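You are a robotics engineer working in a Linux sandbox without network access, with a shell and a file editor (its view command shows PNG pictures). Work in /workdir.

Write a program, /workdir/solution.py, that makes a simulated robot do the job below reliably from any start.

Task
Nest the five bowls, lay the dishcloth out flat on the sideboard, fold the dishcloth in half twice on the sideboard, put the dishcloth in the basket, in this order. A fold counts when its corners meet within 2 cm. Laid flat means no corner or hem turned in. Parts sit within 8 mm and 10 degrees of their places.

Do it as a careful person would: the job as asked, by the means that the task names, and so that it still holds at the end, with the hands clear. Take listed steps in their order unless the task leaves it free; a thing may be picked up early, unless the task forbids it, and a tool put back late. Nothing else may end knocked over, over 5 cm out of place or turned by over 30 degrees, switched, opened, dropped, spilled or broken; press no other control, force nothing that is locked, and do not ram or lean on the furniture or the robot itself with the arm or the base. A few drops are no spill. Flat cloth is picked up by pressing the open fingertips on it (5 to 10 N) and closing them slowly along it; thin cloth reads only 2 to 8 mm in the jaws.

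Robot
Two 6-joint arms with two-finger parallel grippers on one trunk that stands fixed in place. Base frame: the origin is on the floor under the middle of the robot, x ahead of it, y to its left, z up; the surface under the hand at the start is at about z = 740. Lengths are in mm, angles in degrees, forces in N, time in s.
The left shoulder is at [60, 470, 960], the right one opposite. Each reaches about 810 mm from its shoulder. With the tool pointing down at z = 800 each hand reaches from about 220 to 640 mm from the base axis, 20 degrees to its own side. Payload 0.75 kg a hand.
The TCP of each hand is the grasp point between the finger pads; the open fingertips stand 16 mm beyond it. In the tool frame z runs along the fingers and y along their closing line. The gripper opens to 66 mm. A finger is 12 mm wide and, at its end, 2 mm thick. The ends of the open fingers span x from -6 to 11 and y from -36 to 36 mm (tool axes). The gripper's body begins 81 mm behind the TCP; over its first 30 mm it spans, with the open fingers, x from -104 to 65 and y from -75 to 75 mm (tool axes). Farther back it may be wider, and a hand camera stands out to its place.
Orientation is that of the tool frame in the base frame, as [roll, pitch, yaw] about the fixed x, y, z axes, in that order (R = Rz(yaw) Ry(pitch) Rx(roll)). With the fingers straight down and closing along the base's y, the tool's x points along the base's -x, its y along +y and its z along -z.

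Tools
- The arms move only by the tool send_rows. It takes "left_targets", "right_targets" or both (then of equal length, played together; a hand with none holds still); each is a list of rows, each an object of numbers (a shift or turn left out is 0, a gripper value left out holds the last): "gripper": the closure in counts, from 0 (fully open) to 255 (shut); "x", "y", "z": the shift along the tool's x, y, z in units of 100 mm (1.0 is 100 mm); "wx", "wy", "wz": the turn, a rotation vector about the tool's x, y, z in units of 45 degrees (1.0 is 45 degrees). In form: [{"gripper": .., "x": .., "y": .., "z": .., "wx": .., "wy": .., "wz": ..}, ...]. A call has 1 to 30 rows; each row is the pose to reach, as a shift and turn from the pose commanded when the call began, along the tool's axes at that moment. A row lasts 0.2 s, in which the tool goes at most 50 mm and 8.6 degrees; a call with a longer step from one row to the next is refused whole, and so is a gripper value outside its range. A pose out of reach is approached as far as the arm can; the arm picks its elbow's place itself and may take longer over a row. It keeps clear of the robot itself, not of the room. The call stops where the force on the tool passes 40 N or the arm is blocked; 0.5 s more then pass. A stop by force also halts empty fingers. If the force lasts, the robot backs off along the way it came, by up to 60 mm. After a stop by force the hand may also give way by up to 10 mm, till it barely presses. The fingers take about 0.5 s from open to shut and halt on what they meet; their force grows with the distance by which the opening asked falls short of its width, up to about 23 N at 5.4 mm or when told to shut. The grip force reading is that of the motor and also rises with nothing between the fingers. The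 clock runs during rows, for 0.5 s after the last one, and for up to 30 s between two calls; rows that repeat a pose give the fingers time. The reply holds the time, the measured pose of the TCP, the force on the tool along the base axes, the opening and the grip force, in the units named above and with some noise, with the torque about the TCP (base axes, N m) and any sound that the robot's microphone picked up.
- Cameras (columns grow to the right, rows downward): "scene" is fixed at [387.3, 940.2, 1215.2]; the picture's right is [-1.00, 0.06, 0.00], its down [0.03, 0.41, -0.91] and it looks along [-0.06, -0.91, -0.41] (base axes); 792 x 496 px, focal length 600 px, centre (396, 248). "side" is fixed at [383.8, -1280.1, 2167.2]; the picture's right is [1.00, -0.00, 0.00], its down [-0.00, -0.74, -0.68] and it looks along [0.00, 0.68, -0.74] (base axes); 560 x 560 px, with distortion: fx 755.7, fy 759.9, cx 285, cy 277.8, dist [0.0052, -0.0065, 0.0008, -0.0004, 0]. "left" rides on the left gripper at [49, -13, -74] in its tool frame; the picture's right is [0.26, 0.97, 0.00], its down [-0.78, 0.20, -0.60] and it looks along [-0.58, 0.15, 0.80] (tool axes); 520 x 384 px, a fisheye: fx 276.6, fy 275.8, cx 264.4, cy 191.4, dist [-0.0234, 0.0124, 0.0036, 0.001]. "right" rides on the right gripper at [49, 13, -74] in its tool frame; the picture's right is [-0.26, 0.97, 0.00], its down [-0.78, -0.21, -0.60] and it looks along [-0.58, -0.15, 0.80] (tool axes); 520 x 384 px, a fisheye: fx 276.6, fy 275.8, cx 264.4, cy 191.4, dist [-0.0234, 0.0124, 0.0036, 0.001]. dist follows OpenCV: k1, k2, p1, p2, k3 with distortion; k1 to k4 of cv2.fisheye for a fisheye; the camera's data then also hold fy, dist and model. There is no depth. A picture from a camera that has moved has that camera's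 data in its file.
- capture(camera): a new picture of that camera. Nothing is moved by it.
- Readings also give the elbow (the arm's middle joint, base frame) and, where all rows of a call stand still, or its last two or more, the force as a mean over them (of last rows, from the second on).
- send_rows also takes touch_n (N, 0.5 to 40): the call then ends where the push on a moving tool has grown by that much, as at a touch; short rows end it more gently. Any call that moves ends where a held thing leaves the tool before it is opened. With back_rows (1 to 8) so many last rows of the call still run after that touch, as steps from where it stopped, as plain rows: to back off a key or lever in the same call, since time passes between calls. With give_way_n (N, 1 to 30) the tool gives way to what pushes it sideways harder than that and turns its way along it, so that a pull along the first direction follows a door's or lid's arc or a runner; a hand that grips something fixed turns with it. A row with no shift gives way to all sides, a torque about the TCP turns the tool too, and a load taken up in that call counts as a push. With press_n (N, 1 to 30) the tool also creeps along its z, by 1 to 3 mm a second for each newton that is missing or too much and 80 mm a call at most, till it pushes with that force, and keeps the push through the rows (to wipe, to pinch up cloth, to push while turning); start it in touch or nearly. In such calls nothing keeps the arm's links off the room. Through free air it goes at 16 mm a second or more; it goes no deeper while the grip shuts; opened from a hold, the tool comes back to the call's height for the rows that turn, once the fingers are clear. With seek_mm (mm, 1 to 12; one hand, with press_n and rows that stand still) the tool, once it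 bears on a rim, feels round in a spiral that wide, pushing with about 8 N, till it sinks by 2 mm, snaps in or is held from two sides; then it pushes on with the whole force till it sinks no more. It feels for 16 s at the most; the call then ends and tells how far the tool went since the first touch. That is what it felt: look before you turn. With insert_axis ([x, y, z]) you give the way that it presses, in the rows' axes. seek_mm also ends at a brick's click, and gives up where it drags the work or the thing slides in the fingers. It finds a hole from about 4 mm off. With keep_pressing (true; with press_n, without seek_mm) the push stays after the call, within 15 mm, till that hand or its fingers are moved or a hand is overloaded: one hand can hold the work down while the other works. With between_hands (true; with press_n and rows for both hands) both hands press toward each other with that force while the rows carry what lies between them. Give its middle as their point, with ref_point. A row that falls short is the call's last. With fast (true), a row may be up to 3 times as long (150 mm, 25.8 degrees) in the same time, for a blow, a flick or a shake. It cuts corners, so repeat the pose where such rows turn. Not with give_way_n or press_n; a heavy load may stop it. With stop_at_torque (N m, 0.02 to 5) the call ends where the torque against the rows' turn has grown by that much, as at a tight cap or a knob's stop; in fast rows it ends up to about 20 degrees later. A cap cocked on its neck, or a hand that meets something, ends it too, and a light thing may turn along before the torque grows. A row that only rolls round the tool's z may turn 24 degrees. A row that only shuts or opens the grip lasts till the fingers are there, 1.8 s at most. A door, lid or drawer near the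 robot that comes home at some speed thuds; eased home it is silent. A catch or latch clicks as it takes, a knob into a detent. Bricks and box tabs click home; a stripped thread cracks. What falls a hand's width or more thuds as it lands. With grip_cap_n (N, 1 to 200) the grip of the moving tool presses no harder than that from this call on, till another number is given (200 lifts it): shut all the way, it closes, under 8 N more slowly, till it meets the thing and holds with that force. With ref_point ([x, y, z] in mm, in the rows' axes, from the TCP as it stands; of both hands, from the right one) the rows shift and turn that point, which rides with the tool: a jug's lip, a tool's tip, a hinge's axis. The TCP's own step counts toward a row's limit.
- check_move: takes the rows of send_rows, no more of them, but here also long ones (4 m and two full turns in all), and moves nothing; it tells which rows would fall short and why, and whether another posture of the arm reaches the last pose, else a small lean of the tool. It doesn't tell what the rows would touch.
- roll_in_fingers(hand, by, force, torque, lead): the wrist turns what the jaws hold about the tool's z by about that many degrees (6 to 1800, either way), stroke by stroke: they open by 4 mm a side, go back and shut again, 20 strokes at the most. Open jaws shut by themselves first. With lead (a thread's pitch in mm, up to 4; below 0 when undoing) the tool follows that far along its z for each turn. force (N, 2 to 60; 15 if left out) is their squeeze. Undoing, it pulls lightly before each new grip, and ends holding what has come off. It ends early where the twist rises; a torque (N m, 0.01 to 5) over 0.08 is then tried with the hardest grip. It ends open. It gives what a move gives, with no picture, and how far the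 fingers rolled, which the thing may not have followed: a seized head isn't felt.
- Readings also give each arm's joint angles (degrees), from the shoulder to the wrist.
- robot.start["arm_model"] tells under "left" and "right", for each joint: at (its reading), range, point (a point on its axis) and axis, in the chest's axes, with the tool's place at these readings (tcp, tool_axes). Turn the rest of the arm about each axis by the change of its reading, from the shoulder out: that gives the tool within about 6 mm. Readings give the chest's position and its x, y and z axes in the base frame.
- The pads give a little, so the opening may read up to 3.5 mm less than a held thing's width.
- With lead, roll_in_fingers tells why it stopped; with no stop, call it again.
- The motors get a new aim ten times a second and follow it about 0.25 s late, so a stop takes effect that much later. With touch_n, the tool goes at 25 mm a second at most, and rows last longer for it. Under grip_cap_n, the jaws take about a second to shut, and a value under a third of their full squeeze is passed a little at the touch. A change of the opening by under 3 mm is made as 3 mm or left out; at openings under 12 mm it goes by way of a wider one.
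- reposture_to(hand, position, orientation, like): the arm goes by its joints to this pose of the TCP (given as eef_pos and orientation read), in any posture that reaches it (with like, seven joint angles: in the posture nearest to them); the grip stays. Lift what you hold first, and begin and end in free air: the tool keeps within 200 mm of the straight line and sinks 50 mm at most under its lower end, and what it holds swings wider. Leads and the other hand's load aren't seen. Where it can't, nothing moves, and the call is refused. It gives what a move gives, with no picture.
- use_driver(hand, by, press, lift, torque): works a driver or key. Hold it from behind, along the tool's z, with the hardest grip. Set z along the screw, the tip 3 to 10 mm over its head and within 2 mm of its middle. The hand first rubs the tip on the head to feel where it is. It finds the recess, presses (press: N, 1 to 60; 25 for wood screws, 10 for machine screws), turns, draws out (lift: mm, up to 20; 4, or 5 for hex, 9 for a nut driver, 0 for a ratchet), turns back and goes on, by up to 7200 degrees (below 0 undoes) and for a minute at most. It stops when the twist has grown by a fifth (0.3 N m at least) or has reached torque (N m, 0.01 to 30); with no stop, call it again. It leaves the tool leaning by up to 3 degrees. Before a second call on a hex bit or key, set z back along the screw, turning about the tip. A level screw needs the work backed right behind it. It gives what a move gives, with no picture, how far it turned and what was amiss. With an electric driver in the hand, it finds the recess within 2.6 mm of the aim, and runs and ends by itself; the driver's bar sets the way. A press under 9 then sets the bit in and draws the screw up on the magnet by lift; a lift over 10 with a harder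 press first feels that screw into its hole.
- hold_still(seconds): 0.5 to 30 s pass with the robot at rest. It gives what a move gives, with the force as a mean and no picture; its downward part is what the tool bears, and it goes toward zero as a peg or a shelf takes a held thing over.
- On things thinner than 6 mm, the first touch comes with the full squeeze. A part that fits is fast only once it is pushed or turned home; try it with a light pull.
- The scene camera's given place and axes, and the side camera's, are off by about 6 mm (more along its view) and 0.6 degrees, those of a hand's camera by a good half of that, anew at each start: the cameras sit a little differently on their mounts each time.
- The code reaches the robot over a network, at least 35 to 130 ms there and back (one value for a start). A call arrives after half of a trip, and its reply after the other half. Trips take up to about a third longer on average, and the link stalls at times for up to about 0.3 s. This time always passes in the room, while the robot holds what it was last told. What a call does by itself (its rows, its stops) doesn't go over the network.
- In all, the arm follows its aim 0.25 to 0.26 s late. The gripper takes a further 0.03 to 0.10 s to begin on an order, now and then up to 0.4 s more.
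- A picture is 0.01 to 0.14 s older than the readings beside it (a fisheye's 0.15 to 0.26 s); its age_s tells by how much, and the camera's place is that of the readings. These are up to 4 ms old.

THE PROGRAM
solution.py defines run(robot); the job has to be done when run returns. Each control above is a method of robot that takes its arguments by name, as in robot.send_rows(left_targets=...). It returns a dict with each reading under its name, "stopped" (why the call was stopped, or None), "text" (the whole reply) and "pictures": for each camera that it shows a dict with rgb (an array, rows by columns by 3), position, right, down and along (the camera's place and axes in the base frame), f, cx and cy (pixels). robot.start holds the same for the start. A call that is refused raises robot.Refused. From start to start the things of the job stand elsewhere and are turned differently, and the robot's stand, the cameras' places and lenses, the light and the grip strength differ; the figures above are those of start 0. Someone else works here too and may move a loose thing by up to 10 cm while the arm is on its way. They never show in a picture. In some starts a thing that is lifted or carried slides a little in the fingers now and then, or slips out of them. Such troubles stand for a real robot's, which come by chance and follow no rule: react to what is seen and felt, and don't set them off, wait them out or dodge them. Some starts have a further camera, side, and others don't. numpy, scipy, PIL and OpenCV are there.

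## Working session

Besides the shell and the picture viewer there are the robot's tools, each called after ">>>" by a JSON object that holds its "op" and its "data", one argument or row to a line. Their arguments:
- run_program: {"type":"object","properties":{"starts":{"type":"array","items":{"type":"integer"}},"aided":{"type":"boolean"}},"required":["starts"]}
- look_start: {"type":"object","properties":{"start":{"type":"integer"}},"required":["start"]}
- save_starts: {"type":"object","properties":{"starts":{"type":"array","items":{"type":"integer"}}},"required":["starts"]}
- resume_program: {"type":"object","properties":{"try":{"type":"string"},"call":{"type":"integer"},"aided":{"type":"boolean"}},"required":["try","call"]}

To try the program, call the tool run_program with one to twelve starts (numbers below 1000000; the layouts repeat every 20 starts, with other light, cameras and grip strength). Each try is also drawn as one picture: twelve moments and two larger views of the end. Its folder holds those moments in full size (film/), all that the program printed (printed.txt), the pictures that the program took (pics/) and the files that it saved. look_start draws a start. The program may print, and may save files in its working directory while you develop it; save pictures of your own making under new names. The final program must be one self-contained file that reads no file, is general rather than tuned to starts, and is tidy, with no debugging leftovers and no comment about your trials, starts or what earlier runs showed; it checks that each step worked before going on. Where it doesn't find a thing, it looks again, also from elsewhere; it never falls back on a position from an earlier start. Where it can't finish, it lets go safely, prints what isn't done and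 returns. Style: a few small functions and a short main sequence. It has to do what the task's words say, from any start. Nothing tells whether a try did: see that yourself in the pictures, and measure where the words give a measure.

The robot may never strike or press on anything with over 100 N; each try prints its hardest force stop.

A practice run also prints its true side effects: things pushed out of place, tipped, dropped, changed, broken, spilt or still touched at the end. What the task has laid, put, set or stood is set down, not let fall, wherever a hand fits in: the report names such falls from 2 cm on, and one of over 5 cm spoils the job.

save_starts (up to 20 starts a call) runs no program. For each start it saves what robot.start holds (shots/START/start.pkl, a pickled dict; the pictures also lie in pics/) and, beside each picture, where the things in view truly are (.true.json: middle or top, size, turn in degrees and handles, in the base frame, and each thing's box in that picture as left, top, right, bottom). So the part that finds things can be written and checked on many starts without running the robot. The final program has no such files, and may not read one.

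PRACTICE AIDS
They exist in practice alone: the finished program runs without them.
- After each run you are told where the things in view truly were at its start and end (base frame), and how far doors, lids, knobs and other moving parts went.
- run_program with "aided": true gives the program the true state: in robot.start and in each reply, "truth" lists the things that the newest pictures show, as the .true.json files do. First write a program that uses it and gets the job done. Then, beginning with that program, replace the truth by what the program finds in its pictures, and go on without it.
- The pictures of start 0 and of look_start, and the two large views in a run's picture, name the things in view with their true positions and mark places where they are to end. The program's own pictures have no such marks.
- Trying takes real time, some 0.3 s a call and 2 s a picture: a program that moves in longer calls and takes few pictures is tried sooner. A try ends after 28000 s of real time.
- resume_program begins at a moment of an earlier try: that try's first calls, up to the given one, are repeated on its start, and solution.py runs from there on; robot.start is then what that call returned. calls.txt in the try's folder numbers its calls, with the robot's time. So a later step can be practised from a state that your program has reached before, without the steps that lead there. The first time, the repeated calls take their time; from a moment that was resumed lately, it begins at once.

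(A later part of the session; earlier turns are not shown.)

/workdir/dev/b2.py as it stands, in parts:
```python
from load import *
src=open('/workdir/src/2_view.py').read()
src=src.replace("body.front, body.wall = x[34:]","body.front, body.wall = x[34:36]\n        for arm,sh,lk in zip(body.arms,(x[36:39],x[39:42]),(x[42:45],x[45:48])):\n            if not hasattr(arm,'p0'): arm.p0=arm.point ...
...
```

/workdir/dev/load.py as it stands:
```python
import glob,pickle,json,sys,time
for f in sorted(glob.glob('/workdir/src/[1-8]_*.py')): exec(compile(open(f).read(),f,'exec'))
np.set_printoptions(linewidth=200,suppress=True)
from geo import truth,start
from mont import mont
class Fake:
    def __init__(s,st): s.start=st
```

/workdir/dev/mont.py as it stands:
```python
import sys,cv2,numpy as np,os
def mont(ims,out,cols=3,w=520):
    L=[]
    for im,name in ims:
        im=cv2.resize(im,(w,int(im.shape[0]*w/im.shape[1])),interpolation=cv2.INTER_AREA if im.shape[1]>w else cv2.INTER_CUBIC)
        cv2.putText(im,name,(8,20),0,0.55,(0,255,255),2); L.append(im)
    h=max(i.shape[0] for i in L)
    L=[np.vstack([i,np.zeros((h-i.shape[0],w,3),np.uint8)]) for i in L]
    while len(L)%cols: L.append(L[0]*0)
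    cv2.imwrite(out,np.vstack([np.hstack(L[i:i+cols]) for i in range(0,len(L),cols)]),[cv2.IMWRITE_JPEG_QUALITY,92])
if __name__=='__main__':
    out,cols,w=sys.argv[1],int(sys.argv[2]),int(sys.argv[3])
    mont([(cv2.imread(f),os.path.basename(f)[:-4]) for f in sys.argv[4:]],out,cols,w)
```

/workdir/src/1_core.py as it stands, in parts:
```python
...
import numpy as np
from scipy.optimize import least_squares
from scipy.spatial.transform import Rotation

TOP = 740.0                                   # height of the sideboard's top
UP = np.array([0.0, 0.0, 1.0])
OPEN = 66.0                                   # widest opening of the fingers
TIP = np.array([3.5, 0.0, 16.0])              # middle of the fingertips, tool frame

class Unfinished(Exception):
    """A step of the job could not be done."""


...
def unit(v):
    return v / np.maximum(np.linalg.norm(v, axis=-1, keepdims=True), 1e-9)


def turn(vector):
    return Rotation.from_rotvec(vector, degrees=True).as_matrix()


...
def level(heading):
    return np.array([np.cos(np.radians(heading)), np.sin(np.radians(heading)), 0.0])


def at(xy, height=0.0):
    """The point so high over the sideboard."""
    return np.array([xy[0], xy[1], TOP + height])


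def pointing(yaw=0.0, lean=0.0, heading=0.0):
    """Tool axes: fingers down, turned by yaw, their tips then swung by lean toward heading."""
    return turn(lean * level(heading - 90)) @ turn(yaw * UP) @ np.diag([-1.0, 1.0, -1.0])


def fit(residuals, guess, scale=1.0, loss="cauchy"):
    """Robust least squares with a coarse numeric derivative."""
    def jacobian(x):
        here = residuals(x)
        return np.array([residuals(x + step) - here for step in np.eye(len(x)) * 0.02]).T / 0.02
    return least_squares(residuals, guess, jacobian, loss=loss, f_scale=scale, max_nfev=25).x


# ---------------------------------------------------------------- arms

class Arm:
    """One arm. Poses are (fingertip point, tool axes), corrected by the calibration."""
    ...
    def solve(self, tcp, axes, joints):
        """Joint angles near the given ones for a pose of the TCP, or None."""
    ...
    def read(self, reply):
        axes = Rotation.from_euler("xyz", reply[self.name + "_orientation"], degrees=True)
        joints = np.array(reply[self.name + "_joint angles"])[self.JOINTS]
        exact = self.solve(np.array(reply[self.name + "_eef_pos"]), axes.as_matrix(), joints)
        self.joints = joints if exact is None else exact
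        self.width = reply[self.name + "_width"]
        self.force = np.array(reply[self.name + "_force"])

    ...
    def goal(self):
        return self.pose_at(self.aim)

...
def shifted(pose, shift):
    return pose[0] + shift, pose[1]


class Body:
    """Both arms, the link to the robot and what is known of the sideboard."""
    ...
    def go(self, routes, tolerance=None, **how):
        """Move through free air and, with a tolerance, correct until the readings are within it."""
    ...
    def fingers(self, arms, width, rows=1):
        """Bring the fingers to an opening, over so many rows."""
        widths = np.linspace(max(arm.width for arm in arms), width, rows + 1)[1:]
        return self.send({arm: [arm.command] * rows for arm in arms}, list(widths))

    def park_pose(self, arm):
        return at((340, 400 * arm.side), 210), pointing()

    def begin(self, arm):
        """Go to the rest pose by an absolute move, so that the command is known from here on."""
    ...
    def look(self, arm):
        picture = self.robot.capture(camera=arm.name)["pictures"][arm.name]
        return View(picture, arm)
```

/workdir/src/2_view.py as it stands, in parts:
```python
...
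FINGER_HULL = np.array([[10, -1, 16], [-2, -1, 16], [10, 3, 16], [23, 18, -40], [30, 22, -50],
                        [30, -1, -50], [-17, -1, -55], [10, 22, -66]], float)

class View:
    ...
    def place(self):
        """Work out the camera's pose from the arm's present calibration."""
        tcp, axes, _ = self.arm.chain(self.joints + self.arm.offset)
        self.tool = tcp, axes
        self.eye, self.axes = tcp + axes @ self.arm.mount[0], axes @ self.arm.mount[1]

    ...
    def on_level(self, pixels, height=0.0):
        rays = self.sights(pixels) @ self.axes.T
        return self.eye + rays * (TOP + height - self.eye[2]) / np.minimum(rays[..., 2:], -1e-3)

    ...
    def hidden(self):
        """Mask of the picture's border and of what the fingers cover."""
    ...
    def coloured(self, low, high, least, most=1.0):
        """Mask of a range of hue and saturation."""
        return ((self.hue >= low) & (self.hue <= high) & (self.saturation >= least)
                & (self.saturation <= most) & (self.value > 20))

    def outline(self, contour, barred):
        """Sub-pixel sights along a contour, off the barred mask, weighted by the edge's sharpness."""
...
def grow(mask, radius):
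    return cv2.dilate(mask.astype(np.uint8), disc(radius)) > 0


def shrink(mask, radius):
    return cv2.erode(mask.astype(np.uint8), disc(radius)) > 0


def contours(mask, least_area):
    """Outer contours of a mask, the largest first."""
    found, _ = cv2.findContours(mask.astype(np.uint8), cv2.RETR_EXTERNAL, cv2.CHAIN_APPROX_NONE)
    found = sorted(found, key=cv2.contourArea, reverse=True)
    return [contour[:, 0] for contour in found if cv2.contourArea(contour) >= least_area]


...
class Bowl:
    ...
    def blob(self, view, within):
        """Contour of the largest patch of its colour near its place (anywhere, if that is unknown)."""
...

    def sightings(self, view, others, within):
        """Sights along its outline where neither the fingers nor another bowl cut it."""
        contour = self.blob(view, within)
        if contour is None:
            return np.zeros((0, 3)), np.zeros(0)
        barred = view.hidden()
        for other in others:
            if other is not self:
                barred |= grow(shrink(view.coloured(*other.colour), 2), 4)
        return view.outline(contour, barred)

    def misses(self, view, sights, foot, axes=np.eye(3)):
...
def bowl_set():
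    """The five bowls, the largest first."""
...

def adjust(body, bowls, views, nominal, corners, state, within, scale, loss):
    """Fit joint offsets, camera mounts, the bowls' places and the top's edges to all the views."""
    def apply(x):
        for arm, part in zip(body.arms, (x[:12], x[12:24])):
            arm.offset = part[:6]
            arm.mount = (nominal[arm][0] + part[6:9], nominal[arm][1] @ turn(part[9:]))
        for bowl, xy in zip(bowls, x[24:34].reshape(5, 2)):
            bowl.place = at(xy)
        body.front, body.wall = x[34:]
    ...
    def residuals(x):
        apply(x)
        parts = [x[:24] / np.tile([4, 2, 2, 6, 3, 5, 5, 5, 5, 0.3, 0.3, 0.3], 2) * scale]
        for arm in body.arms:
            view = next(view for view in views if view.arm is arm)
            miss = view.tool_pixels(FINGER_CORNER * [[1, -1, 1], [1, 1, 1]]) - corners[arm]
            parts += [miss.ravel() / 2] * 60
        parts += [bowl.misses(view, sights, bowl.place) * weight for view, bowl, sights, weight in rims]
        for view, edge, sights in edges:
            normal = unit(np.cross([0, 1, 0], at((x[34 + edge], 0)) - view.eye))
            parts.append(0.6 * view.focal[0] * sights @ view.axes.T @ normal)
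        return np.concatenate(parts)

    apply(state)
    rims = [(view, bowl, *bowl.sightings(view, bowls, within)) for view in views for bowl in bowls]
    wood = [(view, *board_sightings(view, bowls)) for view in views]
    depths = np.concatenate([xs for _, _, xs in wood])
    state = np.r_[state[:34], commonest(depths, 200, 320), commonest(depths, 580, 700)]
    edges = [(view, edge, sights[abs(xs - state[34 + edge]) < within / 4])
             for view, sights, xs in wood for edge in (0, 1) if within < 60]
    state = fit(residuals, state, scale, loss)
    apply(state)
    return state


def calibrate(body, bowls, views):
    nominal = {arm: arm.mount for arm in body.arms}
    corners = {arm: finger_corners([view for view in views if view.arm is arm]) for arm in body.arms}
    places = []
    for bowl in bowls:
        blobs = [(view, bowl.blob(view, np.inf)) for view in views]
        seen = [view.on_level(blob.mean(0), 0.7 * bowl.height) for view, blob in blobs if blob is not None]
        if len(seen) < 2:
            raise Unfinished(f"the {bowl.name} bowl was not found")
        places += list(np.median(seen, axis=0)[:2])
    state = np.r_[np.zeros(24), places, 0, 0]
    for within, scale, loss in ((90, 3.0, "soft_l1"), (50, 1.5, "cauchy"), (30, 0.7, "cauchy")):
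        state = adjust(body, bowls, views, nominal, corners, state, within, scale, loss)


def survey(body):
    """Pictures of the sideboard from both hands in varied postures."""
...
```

```bash
cd /workdir/src; df -h /workdir | tail -1; python3 - <<'EOF'
s=open('1_core.py').read()
a=s.index('def fit('); b=s.index('# ---------------------------------------------------------------- arms')
s=s[:a]+'''def fit(misses, expected, spread, scales, start=None):
    """Parameters that make the misses (pixels) small, outliers aside, and stay near the expected.

    One Gauss-Newton step is made for each scale, the size of miss that still counts in full."""
    x = np.array(expected if start is None else start, float)
    stiffness = (3.0 / np.asarray(spread, float)) ** 2
    for scale in scales:
        here = misses(x)
        slopes = np.array([misses(x + step) - here for step in np.eye(len(x)) * 0.02]) / 0.02
        weighted = slopes / (1 + (here / scale) ** 2)
        x -= np.linalg.solve(weighted @ slopes.T + np.diag(stiffness),
                             weighted @ here + stiffness * (x - expected))
    return x


'''+s[b:]
s=s.replace("from scipy.optimize import least_squares\n","")
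s=s.replace('''    def park_pose(self, arm):''','''    def room(self, pose):
        """How far the hand stays from the wall and from the robot's stand."""
        depth = pose[0][0] + (HAND - TIP) @ pose[1][0]
        return min(self.wall - depth.max(), depth.min() - self.front + 50)

    def park_pose(self, arm):''')
s=s.replace('''

class Unfinished''','''HAND = np.array([(x, side * y, z) for side in (-1, 1) for x, y, z in [   # the hand's outermost points
    (-106, 24, -92), (-106, 24, -140), (-37, 75, -65), (37, 75, -65), (-37, 75, -105), (37, 75, -105),
    (67, 28, -70), (-32, 55, -45), (32, 55, -45), (-40, 40, -210), (40, 40, -210)]], float)


class Unfinished''',1)
open('1_core.py','w').write(s)
s=open('2_view.py').read()
s=s.replace("[30, -1, -50], [-17, -1, -55], [10, 22, -66]]","[30, -1, -50], [-17, -1, -55], [-12, 0, -80], [10, 30, -75]]")
s=s.replace("state, within, scale, loss):","state, within, scales):")
s=s.replace("parts = [x[:24] / np.tile([4, 2, 2, 6, 3, 5, 5, 5, 5, 0.3, 0.3, 0.3], 2) * scale]","parts = []")
s=s.replace("    state = fit(residuals, state, scale, loss)\n","""    spread = np.r_[np.tile([3, 2, 2, 6, 3, 5, 5, 5, 5, 0.35, 0.35, 0.35], 2), np.full(12, 40.0)]
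    state = fit(residuals, np.r_[np.zeros(24), state[24:]], spread, scales, state)
""")
s=s.replace("""    for within, scale, loss in ((90, 3.0, "soft_l1"), (50, 1.5, "cauchy"), (30, 0.7, "cauchy")):
        state = adjust(body, bowls, views, nominal, corners, state, within, scale, loss)""","""    for within, scales in ((90, np.geomspace(30, 3, 8)), (50, (3, 2, 1.5, 1)), (30, [0.7] * 6)):
        state = adjust(body, bowls, views, nominal, corners, state, within, scales)""")
open('2_view.py','w').write(s)
EOF
cat > 3_bowls.py <<'EOF'
# ---------------------------------------------------------------- nesting the bowls

BITE = 12.0                                   # how far the fingertips go down a bowl's wall
CARRY = 62.0                                  # height of a carried bowl's foot: over all the rims
NARROWING = np.geomspace(12, 0.8, 10)


def find_bowl(view, bowl, bowls, within=130):
    """Update the bowl's place from a view; False if it does not show there, standing upright."""
    sights, weights = bowl.sightings(view, bowls, within)
    if len(sights) < 18:
        return False
    height = bowl.place[2] - TOP
    middle = view.on_level(bowl.blob(view, within).mean(0), height + 0.7 * bowl.height)
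    best, best_count = None, 0
    for start in (bowl.place, middle):
        xy = fit(lambda xy: bowl.misses(view, sights, at(xy, height)) * weights,
                 start[:2], (60, 60), NARROWING)
        count = (abs(bowl.misses(view, sights, at(xy, height))) < 2.5).sum()
        if count > best_count:
            best, best_count = xy, count
    span = bowl.rim / np.linalg.norm(middle - view.eye) * view.focal[0]
    if best_count < max(0.45 * len(sights), 0.4 * span):
        return False
    bowl.place = at(best, height)
    return True


def overlook(body, arm, point, distance=230):
    """A view of a point from as nearly straight above as the arm allows."""
    sight = np.array([-0.33, 0.08 * arm.side, 0.94])
    bearing = np.degrees(np.arctan2(*(point - arm.points[0])[1::-1]))
    for lean, heading in ((-16, 0), (-8, 0), (0, 0), (10, bearing), (20, bearing), (30, bearing)):
        axes = pointing(0, lean, heading)
        pose = point - axes @ (distance * sight + arm.mount[0] - TIP), axes
        if arm.ease(pose) > 8 and body.room(pose) > 15:
            break
    travel(body, arm, pose, rest=2, width=OPEN)
    return body.look(arm)


def travel(body, arm, pose, clearance=75.0, **how):
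    """Go to a pose by a way on which the fingertips keep a height over the sideboard."""
    ends = [(at(p, max(p[2] - TOP, clearance)), axes) for p, axes in (arm.goal, pose)]
    route = [end for end, own in zip(ends, (arm.goal, pose)) if end[0][2] > own[0][2] + 1]
    body.go({arm: route + [pose]}, **how)


def search_bowl(body, arm, bowl, bowls):
    """Look for a bowl from over its last place, then from over other parts of the sideboard."""
    for point in (bowl.place, at((400, 330)), at((520, 300)), at((480, 150)), at((360, 150))):
        view = overlook(body, arm, point + 25 * UP, 270)
        for other in bowls:
            if other is not bowl and other.place[2] == TOP:
                find_bowl(view, other, bowls)
        if find_bowl(view, bowl, bowls, 250):
            return
    raise Unfinished(f"the {bowl.name} bowl was not found standing upright")


def rim_grip(bowl, foot, bearing, flip, lean):
    """Pose of the fingers astride the bowl's wall, on the side that the bearing names."""
    out = level(bearing)
    down, across = -unit(UP + bowl.flare * out), flip * unit(out - bowl.flare * UP)
    axes = np.column_stack([np.cross(across, down), across, down]) @ turn([0, lean, 0])
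    return foot + UP * (bowl.height - BITE) + out * (bowl.rim - 1.3 - bowl.flare * BITE), axes


def plan_grip(body, arm, bowl, host, standing):
    """Choose (bearing, flip, lean) to take a bowl and the bearing at which to set it in its host."""
    def cost(foot, bearing, flip, lean):
        pose = rim_grip(bowl, foot, bearing, flip, lean)
        facing = np.degrees(np.arccos(np.clip(-unit(pose[1][:2, 0])[0], -1, 1)))
        if body.room(pose) < 8 or facing > 125:
            return np.inf
        ease = min(arm.ease(pose), arm.ease(shifted(pose, CARRY * UP)))
        return (np.inf if ease < 0 else max(0, 25 - ease) + max(0, 30 - body.room(pose))
                + 0.2 * abs(lean) + 0.02 * facing)

    def crowding(bearing):
        finger = bowl.place + level(bearing) * (bowl.rim + 12)
        gap = min(np.linalg.norm((other.place - finger)[:2]) - other.rim for other in standing)
        return 3 * max(0, 22 - gap)

    plans = []
    for flip in (-1, 1):
        for lean in (0, -12, 12, -24, 24):
            picks = {b: cost(bowl.place, b, flip, lean) + crowding(b) for b in range(0, 360, 15)}
            puts = {b: cost(host.place, b, flip, lean) for b in range(0, 360, 15)}
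            for pick in picks:
                for put in puts:
                    swing = abs((put - pick + 180) % 360 - 180)
                    if swing <= 90:
                        plans.append((picks[pick] + puts[put] + 0.05 * swing, pick, flip, lean, put))
    if not np.isfinite(min(plans)[0]):
        raise Unfinished(f"the {bowl.name} bowl is out of reach")
    return min(plans)[1:]


def held_pose(view, bowl, bowls, grip):
    """Foot and axes of a held bowl as seen from the fingertips, or None if it is not in them."""
    tip, axes = view.tool[0] + view.tool[1] @ TIP, view.tool[1]
    gripped = rim_grip(bowl, np.zeros(3), *grip)

    def hanging(x):
        spin = turn(x[3:]) @ gripped[1].T
        return x[:3] - spin @ gripped[0], spin

    def misses(x):
        foot, spin = hanging(x)
        return bowl.misses(view, sights, tip + axes @ foot, axes @ spin)

    contour = contours(shrink(grow(view.coloured(*bowl.colour), 1), 1), 1500)
    if not contour:
        return None
    sights, weights = view.outline(np.vstack(contour[:2]), bowl.barred(view, bowls))
    if len(sights) < 15:
        return None
    x = fit(lambda x: misses(x) * weights, np.zeros(6), (1, 0.4, 2, 1.5, 6, 1.5), 2 * NARROWING)
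    trace("held", bowl.name, x.round(1), len(sights), (abs(misses(x)) < 3).mean().round(2))
    if (abs(misses(x)) < 3).mean() < 0.35 or x[2] > BITE + 4:
        return None
    return hanging(x)


def pick_bowl(body, arm, bowl, bowls, host):
    """Take a bowl by its rim and lift it; the grip and the bearing planned for setting it down."""
    standing = [other for other in bowls if other is not bowl]
    for _ in range(5):
        planned = bowl.place
        *grip, put = plan_grip(body, arm, bowl, host, standing)
        lift = UP * (68 + BITE - bowl.height)
        travel(body, arm, shifted(rim_grip(bowl, planned, *grip), lift), width=OPEN, tolerance=2.5, rest=2)
        if not find_bowl(body.look(arm), bowl, bowls):
            search_bowl(body, arm, bowl, bowls)
        elif np.linalg.norm(bowl.place - planned) < 12:
            break
    else:
        raise Unfinished(f"the {bowl.name} bowl could not be lined up")
    trace("pick", bowl.name, bowl.place.round(1), (bowl.place - planned).round(1), grip, put)
    pose = rim_grip(bowl, bowl.place, *grip)
    body.fingers([arm], 22)
    body.go({arm: [shifted(pose, 22 * unit(UP + bowl.flare * level(grip[0]))), pose]}, speed=70, tolerance=1.2)
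    trace("at", (arm.pose[0] - pose[0]).round(1), arm.force)
    body.fingers([arm], 0, rows=4)
    body.go({arm: [shifted(pose, CARRY * UP)]}, speed=90, rest=2)
    return grip, put


def nest_one(body, arm, bowl, bowls, host):
    """Carry a bowl over its host and lower it in; False if it left the fingers on the way."""
    grip, put = pick_bowl(body, arm, bowl, bowls, host)
    base = bowls[0]
    seat = base.height - bowl.height
    if held_pose(body.look(arm), bowl, bowls, grip) is None:
        return False
    body.go({arm: [rim_grip(bowl, at(host.place, CARRY), put, *grip[1:])]}, speed=130, tolerance=2, rest=2)
    view = body.look(arm)
    held = held_pose(view, bowl, bowls, grip)
    if held is None:
        return False
    before = base.place
    if find_bowl(view, base, bowls):
        trace("base", (base.place - before).round(1))
        base.place = before
    tilt = np.cross(arm.goal[1] @ held[1][:, 2], UP)
    axes = turn(unit(tilt) * np.degrees(np.arcsin(np.linalg.norm(tilt)))) @ arm.goal[1]

    def pose(height):
        return at(host.place, height) - axes @ held[0], axes

    body.go({arm: [pose(CARRY), pose(seat + 22)]}, speed=80, tolerance=1.2)
    body.go({arm: [pose(seat + 4)]}, speed=40)
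    trace("put", (arm.pose[0] - arm.goal[0]).round(1), arm.force, arm.width)
    body.go({arm: [shifted(arm.goal, -2 * level(put))]}, width=9, rest=3)
    body.go({arm: [shifted(arm.goal, 25 * unit(UP + bowl.flare * level(put)))]}, speed=60, rest=0)
    bowl.place = at(host.place, seat)
    return True


def nest_bowls(body, bowls):
    arm = body.left
    for host, bowl in zip(bowls, bowls[1:]):
        for _ in range(4):
            if nest_one(body, arm, bowl, bowls, host):
                view = overlook(body, arm, at(host.place, 50), 190)
                for each in bowls[:bowls.index(bowl) + 1]:
                    trace("nested", each.name, find_bowl(view, each, bowls), each.place.round(1))
                break
            body.fingers([arm], OPEN)
            search_bowl(body, arm, bowl, bowls)
        else:
            raise Unfinished(f"the {bowl.name} bowl could not be nested")


EOF
python3 - <<'EOF'
s=open('2_view.py').read()
s=s.replace('''    def sightings(self, view, others, within):
        """Sights along its outline where neither the fingers nor another bowl cut it."""
        contour = self.blob(view, within)
        if contour is None:
            return np.zeros((0, 3)), np.zeros(0)
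        barred = view.hidden()
        for other in others:
            if other is not self:
                barred |= grow(shrink(view.coloured(*other.colour), 2), 4)
        return view.outline(contour, barred)
''','''    def barred(self, view, bowls):
        """Mask of where the fingers or a bowl that stands elsewhere may cut its outline."""
        mask = view.hidden()
        for other in bowls:
            if other is not self and np.linalg.norm((other.place - self.place)[:2]) > 25:
                mask |= grow(shrink(view.coloured(*other.colour), 2), 4)
        return mask

    def sightings(self, view, bowls, within):
        """Sights along its outline, and their weights."""
        contour = self.blob(view, within)
        if contour is None:
            return np.zeros((0, 3)), np.zeros(0)
        return view.outline(contour, self.barred(view, bowls))
''')
open('2_view.py','w').write(s)
EOF
cat > ../dev/hook.py <<'EOF'
# ---- development hook
import pickle, os, sys, traceback, time
_LOG=[]; _T=[0.0]; _TR=open('trace.txt','w') if os.path.exists('solution.py') and os.path.exists('printed.txt') else sys.stdout
np.set_printoptions(linewidth=200,suppress=True)
def trace(*a): print('%.0f #%d'%(_T[0],len([l for l in _LOG if l[0]!='state'])),*a,file=_TR,flush=True)
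class Tap:
    def __init__(s,robot): s.robot=robot; s.start=robot.start; s.Refused=robot.Refused; s.truth=None
    def __getattr__(s,n):
        def f(**k):
            r=getattr(s.robot,n)(**k)
            _T[0]=r.get('t',_T[0]); s.truth=r.get('truth',s.truth)
            _LOG.append((n,{a:b for a,b in k.items() if 'targets' not in a},{a:b for a,b in r.items() if a!='pictures'}))
            if r.get('stopped') or n!='capture':
                extra=[l for l in r['text'].split('\n') if not l.startswith(('t:','left_','right_','chest')) and 'joints allow' not in l]
                if extra: trace('!!',n,' | '.join(extra)[:300])
            return r
        return f
_VIEWS=[]
_look=Body.look
def _look2(self,arm):
    v=_look(self,arm); _VIEWS.append((len(_LOG),arm.name,v.joints,v.width,v.eye,v.axes,v.tool)); return v
Body.look=_look2
def checkpoint(body,name,*things):
    rb=body.robot; body.robot=None
    st=dict(call=len(_LOG),arms=[dict(a.__dict__) for a in body.arms],front=body.front,wall=body.wall,things=[[dict(t.__dict__) for t in x] if isinstance(x,list) and hasattr(x[0],'__dict__') else x for x in things])
    body.robot=rb; pickle.dump(st,open(name+'.pkl','wb')); trace('checkpoint',name,len(_LOG))
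def restore(robot,path):
    st=pickle.load(open(path,'rb')); body=Body.__new__(Body); body.robot=robot
    body.arms=tuple(Arm.__new__(Arm) for _ in range(2)); body.left,body.right=body.arms
    for a,d in zip(body.arms,st['arms']): a.__dict__.update(d)
    body.front,body.wall=st['front'],st['wall']
    bowls=bowl_set()
    for b,d in zip(bowls,st['things'][0]): b.place=d['place']
    return body,bowls,st['things'][1:]
def run(robot):
    try: main(Tap(robot))
    except Exception:
        trace(traceback.format_exc()[-900:]); print(traceback.format_exc()[-300:])
    pickle.dump((_LOG,_VIEWS),open('log.pkl','wb'))
EOF
cat > ../dev/m1.py <<'EOF'
def main(robot):
    body=Body(robot); bowls=bowl_set()
    for arm in body.arms: body.begin(arm)
    calibrate(body,bowls,survey(body))
    trace([(a.offset.round(1),a.mount[0].round(1),a.sag.round(1)) for a in body.arms],round(body.front,1),round(body.wall,1),[b.place[:2].round(1).tolist() for b in bowls])
    checkpoint(body,'cal',bowls)
    nest_bowls(body,bowls)
    checkpoint(body,'nested',bowls)
EOF
cat > ../dev/build.sh <<'EOF'
#!/bin/sh
cd /workdir; cat src/[1-8]_*.py dev/hook.py dev/$1 > solution.py; python3 -m py_compile solution.py; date
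EOF
chmod +x ../dev/build.sh; cd ../dev; sed -i 's/^class Fake:/def trace(*a): print(*a)\nclass Fake:/' load.py; python3 b1.py | grep -v touch; ./build.sh m1.py
```

```text
/dev/vda        252G  1.6G   80G   2% /
1 6.6 [(array([ 0.4,  0.2, -0.3, -0.7, -1.7,  2.1]), array([ 48.6,  -7.5, -72. ])), (array([-0. ,  0.5, -0.8, -1.7,  1.2, -0.3]), array([ 55.2,  14.6, -79.3]))] 256.9 649.0
    [[6.1, -0.6], [6.9, -1.9], [5.9, -1.0], [6.5, -2.3], [7.0, -1.3]]
1 4.3 [(array([ 0.4,  0.2, -0.3, -0.7, -1.7,  2.1]), array([ 48.5,  -7.7, -72. ])), (array([-0.1,  0.3, -0.6, -1.7,  1.1, -0.3]), array([ 55. ,  14.6, -79.2]))] 256.8 648.7
    [[5.9, -0.7], [6.7, -2.1], [5.6, -1.2], [6.1, -2.7], [6.4, -1.6]]
9 6.6 [(array([ 0. ,  0.3, -0.4, -1. ,  1.7,  0.8]), array([ 50.2, -10.2, -74.4])), (array([-0.2,  0.1, -0.1,  0.8,  0.3, -1.3]), array([ 46.8,  12.6, -72.7]))] 250.6 640.4
    [[-1.9, 2.5], [-1.5, 2.8], [-2.4, 3.3], [-2.4, 3.3], [-2.0, 1.7]]
9 4.1 [(array([-0.1,  0.3, -0.4, -1. ,  1.8,  0.7]), array([ 50.3, -10.2, -74.4])), (array([-0.2,  0.1, -0.1,  0.9,  0.4, -1.3]), array([ 46.8,  12.6, -72.9]))] 250.5 640.5
    [[-2.0, 2.9], [-1.4, 3.3], [-2.4, 3.7], [-2.4, 3.7], [-2.0, 1.8]]
left [32, 20, 26, 26, 44, 27, 45, 44]
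right [48, 42, 30, 29, 25, 21, 31, 25]
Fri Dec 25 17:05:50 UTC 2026
```

>>> {"op": "run_program", "data": {
  "starts": [0,1,6,10]
}}

```text
start 0: the program ran to its end; ended at 153 s after 112 calls; force stops 0; side effects: none; picture: runs/004_start0/film.png
truly, at the start (base frame, mm): blue prep bowl middle [337.0, 271.0, 765.0], turned -92.0 degrees; green prep bowl middle [542.0, 370.0, 763.0], turned -90.0 degrees; yellow prep bowl middle [436.0, 351.0, 761.0], turned -90.0 degrees; orange prep bowl middle [562.0, 136.0, 759.0], turned -85.0 degrees; red prep bowl middle [501.0, 243.0, 757.0], turned -108.0 degrees; dishcloth middle [417.0, -28.0, 753.0], its own corners [[337.0, 77.0, 741.0], [332.0, -116.0, 741.0], [520.0, -131.0, 751.0], [513.0, 60.0, 741.0]], 40% lying open; sideboard top [448.0, -30.0, 740.0], turned 90.0 degrees; cloth basket top [440.0, -355.0, 744.0], turned -90.0 degrees; basket middle [440.0, -355.0, 762.0], turned -90.0 degrees
truly, at the end (base frame, mm): blue prep bowl middle [335.0, 269.0, 765.0], turned -91.0 degrees; green prep bowl middle [337.0, 272.0, 767.0], turned -76.0 degrees; yellow prep bowl middle [338.0, 277.0, 769.0], turned -93.0 degrees; orange prep bowl middle [337.0, 279.0, 771.0], turned -154.0 degrees; red prep bowl middle [336.0, 275.0, 773.0], turned -116.0 degrees; dishcloth middle [417.0, -28.0, 753.0], its own corners [[337.0, 77.0, 741.0], [332.0, -116.0, 741.0], [520.0, -131.0, 751.0], [513.0, 60.0, 741.0]], 40% lying open; sideboard top [448.0, -30.0, 740.0], turned 90.0 degrees; cloth basket top [440.0, -355.0, 744.0], turned -90.0 degrees; basket middle [440.0, -355.0, 762.0], turned -90.0 degrees

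start 1: the program ran to its end; ended at 166 s after 131 calls; force stops 0; side effects: none; picture: runs/004_start1/film.png
truly, at the start (base frame, mm): blue prep bowl middle [338.0, 221.0, 765.0], turned -95.0 degrees; green prep bowl middle [567.0, 344.0, 763.0], turned -90.0 degrees; yellow prep bowl middle [382.0, 354.0, 761.0], turned -108.0 degrees; orange prep bowl middle [533.0, 142.0, 759.0], turned -122.0 degrees; red prep bowl middle [515.0, 241.0, 757.0], turned -86.0 degrees; dishcloth middle [417.0, -27.0, 753.0], its own corners [[337.0, 77.0, 741.0], [332.0, -116.0, 741.0], [520.0, -131.0, 751.0], [513.0, 61.0, 741.0]], 40% lying open; sideboard top [448.0, -30.0, 740.0], turned 90.0 degrees; cloth basket top [440.0, -355.0, 744.0], turned -90.0 degrees
truly, at the end (base frame, mm): blue prep bowl middle [337.0, 218.0, 765.0], turned -93.0 degrees; green prep bowl middle [339.0, 220.0, 767.0], turned -60.0 degrees; yellow prep bowl middle [342.0, 222.0, 769.0], turned -104.0 degrees; orange prep bowl middle [340.0, 222.0, 771.0], turned -176.0 degrees; red prep bowl middle [337.0, 220.0, 773.0], turned -134.0 degrees; dishcloth middle [417.0, -27.0, 753.0], its own corners [[337.0, 77.0, 741.0], [332.0, -116.0, 741.0], [520.0, -131.0, 751.0], [513.0, 61.0, 741.0]], 40% lying open; sideboard top [448.0, -30.0, 740.0], turned 90.0 degrees; cloth basket top [440.0, -355.0, 744.0], turned -90.0 degrees; basket middle [440.0, -355.0, 762.0], turned -90.0 degrees

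start 6: the program ran to its end; ended at 177 s after 129 calls; force stops 0; side effects: none; picture: runs/004_start6/film.png
truly, at the start (base frame, mm): blue prep bowl middle [333.0, 319.0, 765.0], turned -86.0 degrees; green prep bowl middle [570.0, 343.0, 763.0], turned -83.0 degrees; yellow prep bowl middle [452.0, 373.0, 761.0], turned -89.0 degrees; orange prep bowl middle [452.0, 210.0, 759.0], turned -85.0 degrees; red prep bowl middle [587.0, 139.0, 757.0], turned -119.0 degrees; dishcloth middle [417.0, -28.0, 753.0], its own corners [[337.0, 77.0, 741.0], [332.0, -116.0, 741.0], [520.0, -131.0, 751.0], [513.0, 60.0, 741.0]], 40% lying open; sideboard top [448.0, -30.0, 740.0], turned 90.0 degrees; cloth basket top [440.0, -355.0, 744.0], turned -90.0 degrees; basket middle [440.0, -355.0, 762.0], turned -90.0 degrees
truly, at the end (base frame, mm): blue prep bowl middle [334.0, 317.0, 765.0], turned -89.0 degrees; green prep bowl middle [334.0, 321.0, 767.0], turned -52.0 degrees; yellow prep bowl middle [332.0, 325.0, 769.0], turned -93.0 degrees; orange prep bowl middle [335.0, 327.0, 771.0], turned -79.0 degrees; red prep bowl middle [332.0, 324.0, 773.0], turned -159.0 degrees; dishcloth middle [417.0, -28.0, 753.0], its own corners [[337.0, 77.0, 741.0], [332.0, -116.0, 741.0], [520.0, -131.0, 751.0], [513.0, 60.0, 741.0]], 40% lying open; sideboard top [448.0, -30.0, 740.0], turned 90.0 degrees; cloth basket top [440.0, -355.0, 744.0], turned -90.0 degrees; basket middle [440.0, -355.0, 762.0], turned -90.0 degrees

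start 10: the program ran to its end; ended at 155 s after 117 calls; force stops 0; side effects: none; picture: runs/004_start10/film.png
truly, at the start (base frame, mm): blue prep bowl middle [324.0, 262.0, 765.0], turned -92.0 degrees; green prep bowl middle [546.0, 371.0, 763.0], turned -88.0 degrees; yellow prep bowl middle [426.0, 379.0, 761.0], turned -89.0 degrees; orange prep bowl middle [589.0, 123.0, 759.0], turned -88.0 degrees; red prep bowl middle [532.0, 273.0, 757.0], turned -73.0 degrees; dishcloth middle [417.0, -28.0, 753.0], its own corners [[337.0, 77.0, 741.0], [332.0, -116.0, 741.0], [520.0, -131.0, 751.0], [513.0, 60.0, 741.0]], 40% lying open; sideboard top [448.0, -30.0, 740.0], turned 90.0 degrees; cloth basket top [440.0, -355.0, 744.0], turned -90.0 degrees; basket middle [440.0, -355.0, 762.0], turned -90.0 degrees
truly, at the end (base frame, mm): blue prep bowl middle [323.0, 260.0, 765.0], turned -93.0 degrees; green prep bowl middle [322.0, 263.0, 767.0], turned -61.0 degrees; yellow prep bowl middle [319.0, 266.0, 769.0], turned -94.0 degrees; orange prep bowl middle [320.0, 265.0, 771.0], turned -134.0 degrees; red prep bowl middle [322.0, 269.0, 773.0], turned -54.0 degrees; dishcloth middle [417.0, -28.0, 753.0], its own corners [[337.0, 77.0, 741.0], [332.0, -116.0, 741.0], [520.0, -131.0, 751.0], [513.0, 60.0, 741.0]], 40% lying open; sideboard top [448.0, -30.0, 740.0], turned 90.0 degrees; cloth basket top [440.0, -355.0, 744.0], turned -90.0 degrees; basket middle [440.0, -355.0, 762.0], turned -90.0 degrees
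```

```bash
cd /workdir && cat src/1_core.py
```

```text
"""Nest five bowls, spread a dishcloth, fold it in half twice and lay it in the basket.

Lengths are in mm and angles in degrees, in the robot's base frame. The arms' readings are
off by several degrees, so they are first calibrated against what the hand cameras see.
"""
import cv2
import numpy as np
from scipy.spatial.transform import Rotation

TOP = 740.0                                   # height of the sideboard's top
UP = np.array([0.0, 0.0, 1.0])
OPEN = 66.0                                   # widest opening of the fingers
TIP = np.array([3.5, 0.0, 16.0])              # middle of the fingertips, tool frame
HAND = np.array([(x, side * y, z) for side in (-1, 1) for x, y, z in [   # the hand's outermost points
    (-106, 24, -92), (-106, 24, -140), (-37, 75, -65), (37, 75, -65), (-37, 75, -105), (37, 75, -105),
    (67, 28, -70), (-32, 55, -45), (32, 55, -45), (-40, 40, -210), (40, 40, -210)]], float)


class Unfinished(Exception):
    """A step of the job could not be done."""


# ---------------------------------------------------------------- geometry

def unit(v):
    return v / np.maximum(np.linalg.norm(v, axis=-1, keepdims=True), 1e-9)


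def turn(vector):
    return Rotation.from_rotvec(vector, degrees=True).as_matrix()


def turn_vector(matrix):
    return Rotation.from_matrix(matrix).as_rotvec(degrees=True)


def level(heading):
    return np.array([np.cos(np.radians(heading)), np.sin(np.radians(heading)), 0.0])


def at(xy, height=0.0):
    """The point so high over the sideboard."""
    return np.array([xy[0], xy[1], TOP + height])


def pointing(yaw=0.0, lean=0.0, heading=0.0):
    """Tool axes: fingers down, turned by yaw, their tips then swung by lean toward heading."""
    return turn(lean * level(heading - 90)) @ turn(yaw * UP) @ np.diag([-1.0, 1.0, -1.0])


def fit(misses, expected, spread, scales, start=None):
    """Parameters that make the misses (pixels) small, outliers aside, and stay near the expected.

    One Gauss-Newton step is made for each scale, the size of miss that still counts in full."""
    x = np.array(expected if start is None else start, float)
    stiffness = (3.0 / np.asarray(spread, float)) ** 2
    for scale in scales:
        here = misses(x)
        slopes = np.array([misses(x + step) - here for step in np.eye(len(x)) * 0.02]) / 0.02
        weighted = slopes / (1 + (here / scale) ** 2)
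        x -= np.linalg.solve(weighted @ slopes.T + np.diag(stiffness),
                             weighted @ here + stiffness * (x - expected))
    return x


# ---------------------------------------------------------------- arms

class Arm:
    """One arm. Poses are (fingertip point, tool axes), corrected by the calibration."""
    JOINTS = [0, 1, 3, 4, 5, 6]
    FRICTION = np.array([0.12, 0.95, 0.35, 0.12, 0.17, 0.12])     # each joint's dead band

    def __init__(self, name, start):
        model = start["arm_model"][name]
        chest, axes = np.array(start["chest position"]), np.array(start["chest axes"])
        self.name, self.side = name, 1 if name == "left" else -1
        self.zero, self.range = (np.array(model[key])[self.JOINTS] for key in ("at", "range"))
        self.points = chest + np.array(model["point"])[self.JOINTS] @ axes
        self.axes = unit(np.array(model["axis"])[self.JOINTS] @ axes)
        self.tool = (chest + model["tcp"] @ axes,
                     Rotation.from_matrix((model["tool_axes"] @ axes).T).as_matrix())
        self.offset = np.zeros(6)             # true joint angles less their readings
        self.sag = np.zeros(6)                # what the command needs beyond the aim
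        self.read(start)
        self.rebase()
        tcp, axes, _ = self.chain(self.joints)
        picture = start["pictures"][name]
        lens = np.array([picture[key] for key in ("right", "down", "along")]).T
        self.mount = ((picture["position"] - tcp) @ axes,
                      Rotation.from_matrix(axes.T @ lens).as_matrix())

    def chain(self, joints):
        """TCP, tool axes and Jacobian at these joint angles."""
        spin, shift, points, axes = np.eye(3), np.zeros(3), [], []
        turns = turn(self.axes * (joints - self.zero)[:, None])
        for step, point, axis in zip(turns, self.points, self.axes):
            points.append(spin @ point + shift)
            axes.append(spin @ axis)
            shift, spin = shift + spin @ (point - step @ point), spin @ step
        tcp, axes = spin @ self.tool[0] + shift, np.array(axes)
        jacobian = np.vstack([np.radians(np.cross(axes, tcp - points)).T, 3 * axes.T])
        return tcp, spin @ self.tool[1], jacobian

    def solve(self, tcp, axes, joints):
        """Joint angles near the given ones for a pose of the TCP, or None."""
        for _ in range(30):
            here, now, jacobian = self.chain(joints)
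            miss = np.r_[tcp - here, 3 * turn_vector(axes @ now.T)]
            if np.linalg.norm(miss) < 0.03:
                return joints
            step = np.linalg.solve(jacobian.T @ jacobian + 0.01 * np.eye(6), jacobian.T @ miss)
            joints = joints + step / max(1.0, abs(step).max() / 25)
        return None

    def joints_for(self, pose, near):
        """Readings at which the fingertips truly have this pose, or None."""
        joints = self.solve(pose[0] - pose[1] @ TIP, pose[1], near + self.offset)
        return None if joints is None else joints - self.offset

    def pose_at(self, joints):
        tcp, axes, _ = self.chain(joints + self.offset)
        return tcp + axes @ TIP, axes

    def ease(self, pose):
        """Degrees to spare in a pose before a joint limit, a stretched elbow or a straight wrist."""
        reach = pose[0] - self.points[0]
        bearing = -self.side * np.degrees(np.arctan2(reach[1], reach[0]))
        yaw = np.degrees(np.arctan2(-pose[1][0, 1], pose[1][1, 1]))
        joints = self.joints_for(pose, np.array([bearing, 30, 80, 0, 65, bearing + self.side * yaw]))
        if joints is None:
            return -90.0
        limits = np.r_[joints - self.range[:, 0], self.range[:, 1] - joints].min()
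        return min(limits - 3, joints[2] - 28, joints[4] - 12)

    def read(self, reply):
        axes = Rotation.from_euler("xyz", reply[self.name + "_orientation"], degrees=True)
        joints = np.array(reply[self.name + "_joint angles"])[self.JOINTS]
        exact = self.solve(np.array(reply[self.name + "_eef_pos"]), axes.as_matrix(), joints)
        self.joints = joints if exact is None else exact
        self.width = reply[self.name + "_width"]
        self.force = np.array(reply[self.name + "_force"])

    def rebase(self):
        """Take the present readings as the command, as the robot does after a stop."""
        self.aim, self.command, self.lead = self.joints, self.joints, np.zeros(6)

    @property
    def pose(self):
        return self.pose_at(self.joints)

    @property
    def goal(self):
        return self.pose_at(self.aim)

    def commands_along(self, poses):
        """Joint commands that lead through the poses, with the friction's slack taken up."""
        aim, lead, commands = self.aim, self.lead, []
        for pose in poses:
            joints = self.joints_for(pose, aim)
            if joints is None:
                raise Unfinished(f"the {self.name} hand cannot reach {pose[0].round()}")
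            aim, lead = joints, np.clip(lead + 5 * (joints - aim), -self.FRICTION, self.FRICTION)
            commands.append(aim + lead + self.sag)
        return commands, aim, lead

    def row(self, base, command):
        """The row that takes the arm from one joint command to another."""
        (tcp0, axes0, _), (tcp, axes, _) = self.chain(base), self.chain(command)
        return np.r_[(tcp - tcp0) @ axes0 / 100, turn_vector(axes0.T @ axes) / 45]


def between(start, end, share):
    return (start[0] + share * (end[0] - start[0]),
            turn(share * turn_vector(end[1] @ start[1].T)) @ start[1])


def shifted(pose, shift):
    return pose[0] + shift, pose[1]


class Body:
    """Both arms, the link to the robot and what is known of the sideboard."""

    def __init__(self, robot):
        self.robot = robot
        self.left, self.right = Arm("left", robot.start), Arm("right", robot.start)
        self.arms = (self.left, self.right)
        self.front = self.wall = None         # x of the top's front and back edges

    def send(self, commands, grip=None, **options):
        """Play joint commands {arm: [...]}, with openings per row; False if the robot stopped."""
        trail = {arm: [arm.command] for arm in commands}
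        widths = []
        for index in range(len(next(iter(commands.values())))):
            steps = [arm.row(trail[arm][-1], commands[arm][index]) for arm in commands]
            parts = int(max(max(np.linalg.norm(s[:3]) / 0.46, np.linalg.norm(s[3:]) / 0.18)
                            for s in steps)) + 1
            for arm in commands:
                trail[arm] += list(np.linspace(trail[arm][-1], commands[arm][index], parts + 1)[1:])
            widths += [None if grip is None else grip[index]] * parts
        for first in range(0, len(widths), 30):
            targets = {}
            for arm in commands:
                rows = []
                for command, width in zip(trail[arm][first + 1:first + 31], widths[first:]):
                    row = arm.row(trail[arm][first], command).tolist()
                    rows.append(dict(zip(("x", "y", "z", "wx", "wy", "wz"), row)))
                    if width is not None:
                        rows[-1]["gripper"] = float(255 * (1 - width / OPEN))
                targets[arm.name + "_targets"] = rows
                arm.command = command
            reply = self.robot.send_rows(**targets, **options)
            for arm in self.arms:
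                arm.read(reply)
            if reply["stopped"] or "out of reach" in reply["text"]:
                for arm in commands:
                    arm.rebase()
                return False
        return True

    def move(self, routes, speed=180.0, width=None, rest=1):
        """Take arms through their poses {arm: [...]} in step; False if the robot stopped."""
        trails = {arm: [arm.goal] for arm in routes}
        for index in range(len(next(iter(routes.values())))):
            legs = [(trails[arm][-1], routes[arm][index]) for arm in routes]
            rows = int(max(max(np.linalg.norm(b[0] - a[0]) / (0.2 * speed),
                               np.linalg.norm(turn_vector(b[1] @ a[1].T)) / 7) for a, b in legs)) + 1
            for arm, (start, end) in zip(routes, legs):
                trails[arm] += [between(start, end, k / rows) for k in range(1, rows + 1)]
        plans = {arm: arm.commands_along(trails[arm][1:] + trails[arm][-1:] * rest) for arm in routes}
        commands = {arm: plan[0] for arm, plan in plans.items()}
        for arm, plan in plans.items():
            arm.aim, arm.lead = plan[1:]
        count = len(next(iter(commands.values())))
        return self.send(commands, None if width is None else [width] * count)

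    def go(self, routes, tolerance=None, **how):
        """Move through free air and, with a tolerance, correct until the readings are within it."""
        if not self.move(routes, **how):
            raise Unfinished("an arm met something on its way")
        for _ in range(5 if tolerance else 0):
            off = [arm for arm in routes if np.linalg.norm(arm.pose[0] - arm.goal[0]) > tolerance]
            if not off:
                break
            for arm in off:
                miss = arm.aim - arm.joints
                arm.lead = np.where(abs(miss) > 0.1, np.sign(miss) * arm.FRICTION, arm.lead)
                arm.sag = np.clip(arm.sag + miss * (abs(miss) > 0.1), -2, 2)
            self.send({arm: [arm.aim + arm.lead + arm.sag] * 2 for arm in off})

    def fingers(self, arms, width, rows=1):
        """Bring the fingers to an opening, over so many rows."""
        widths = np.linspace(max(arm.width for arm in arms), width, rows + 1)[1:]
        return self.send({arm: [arm.command] * rows for arm in arms}, list(widths))

    def room(self, pose):
        """How far the hand stays from the wall and from the robot's stand."""
        depth = pose[0][0] + (HAND - TIP) @ pose[1][0]
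        return min(self.wall - depth.max(), depth.min() - self.front + 50)

    def park_pose(self, arm):
        return at((340, 400 * arm.side), 210), pointing()

    def begin(self, arm):
        """Go to the rest pose by an absolute move, so that the command is known from here on."""
        tip, axes = self.park_pose(arm)
        angles = Rotation.from_matrix(axes).as_euler("xyz", degrees=True)
        reply = self.robot.reposture_to(hand=arm.name, position=(tip - axes @ TIP).tolist(),
                                        orientation=angles.tolist())
        arm.read(reply)
        arm.rebase()
        arm.aim = arm.command = arm.joints_for((tip, axes), arm.joints)

    def look(self, arm):
        picture = self.robot.capture(camera=arm.name)["pictures"][arm.name]
        return View(picture, arm)
```

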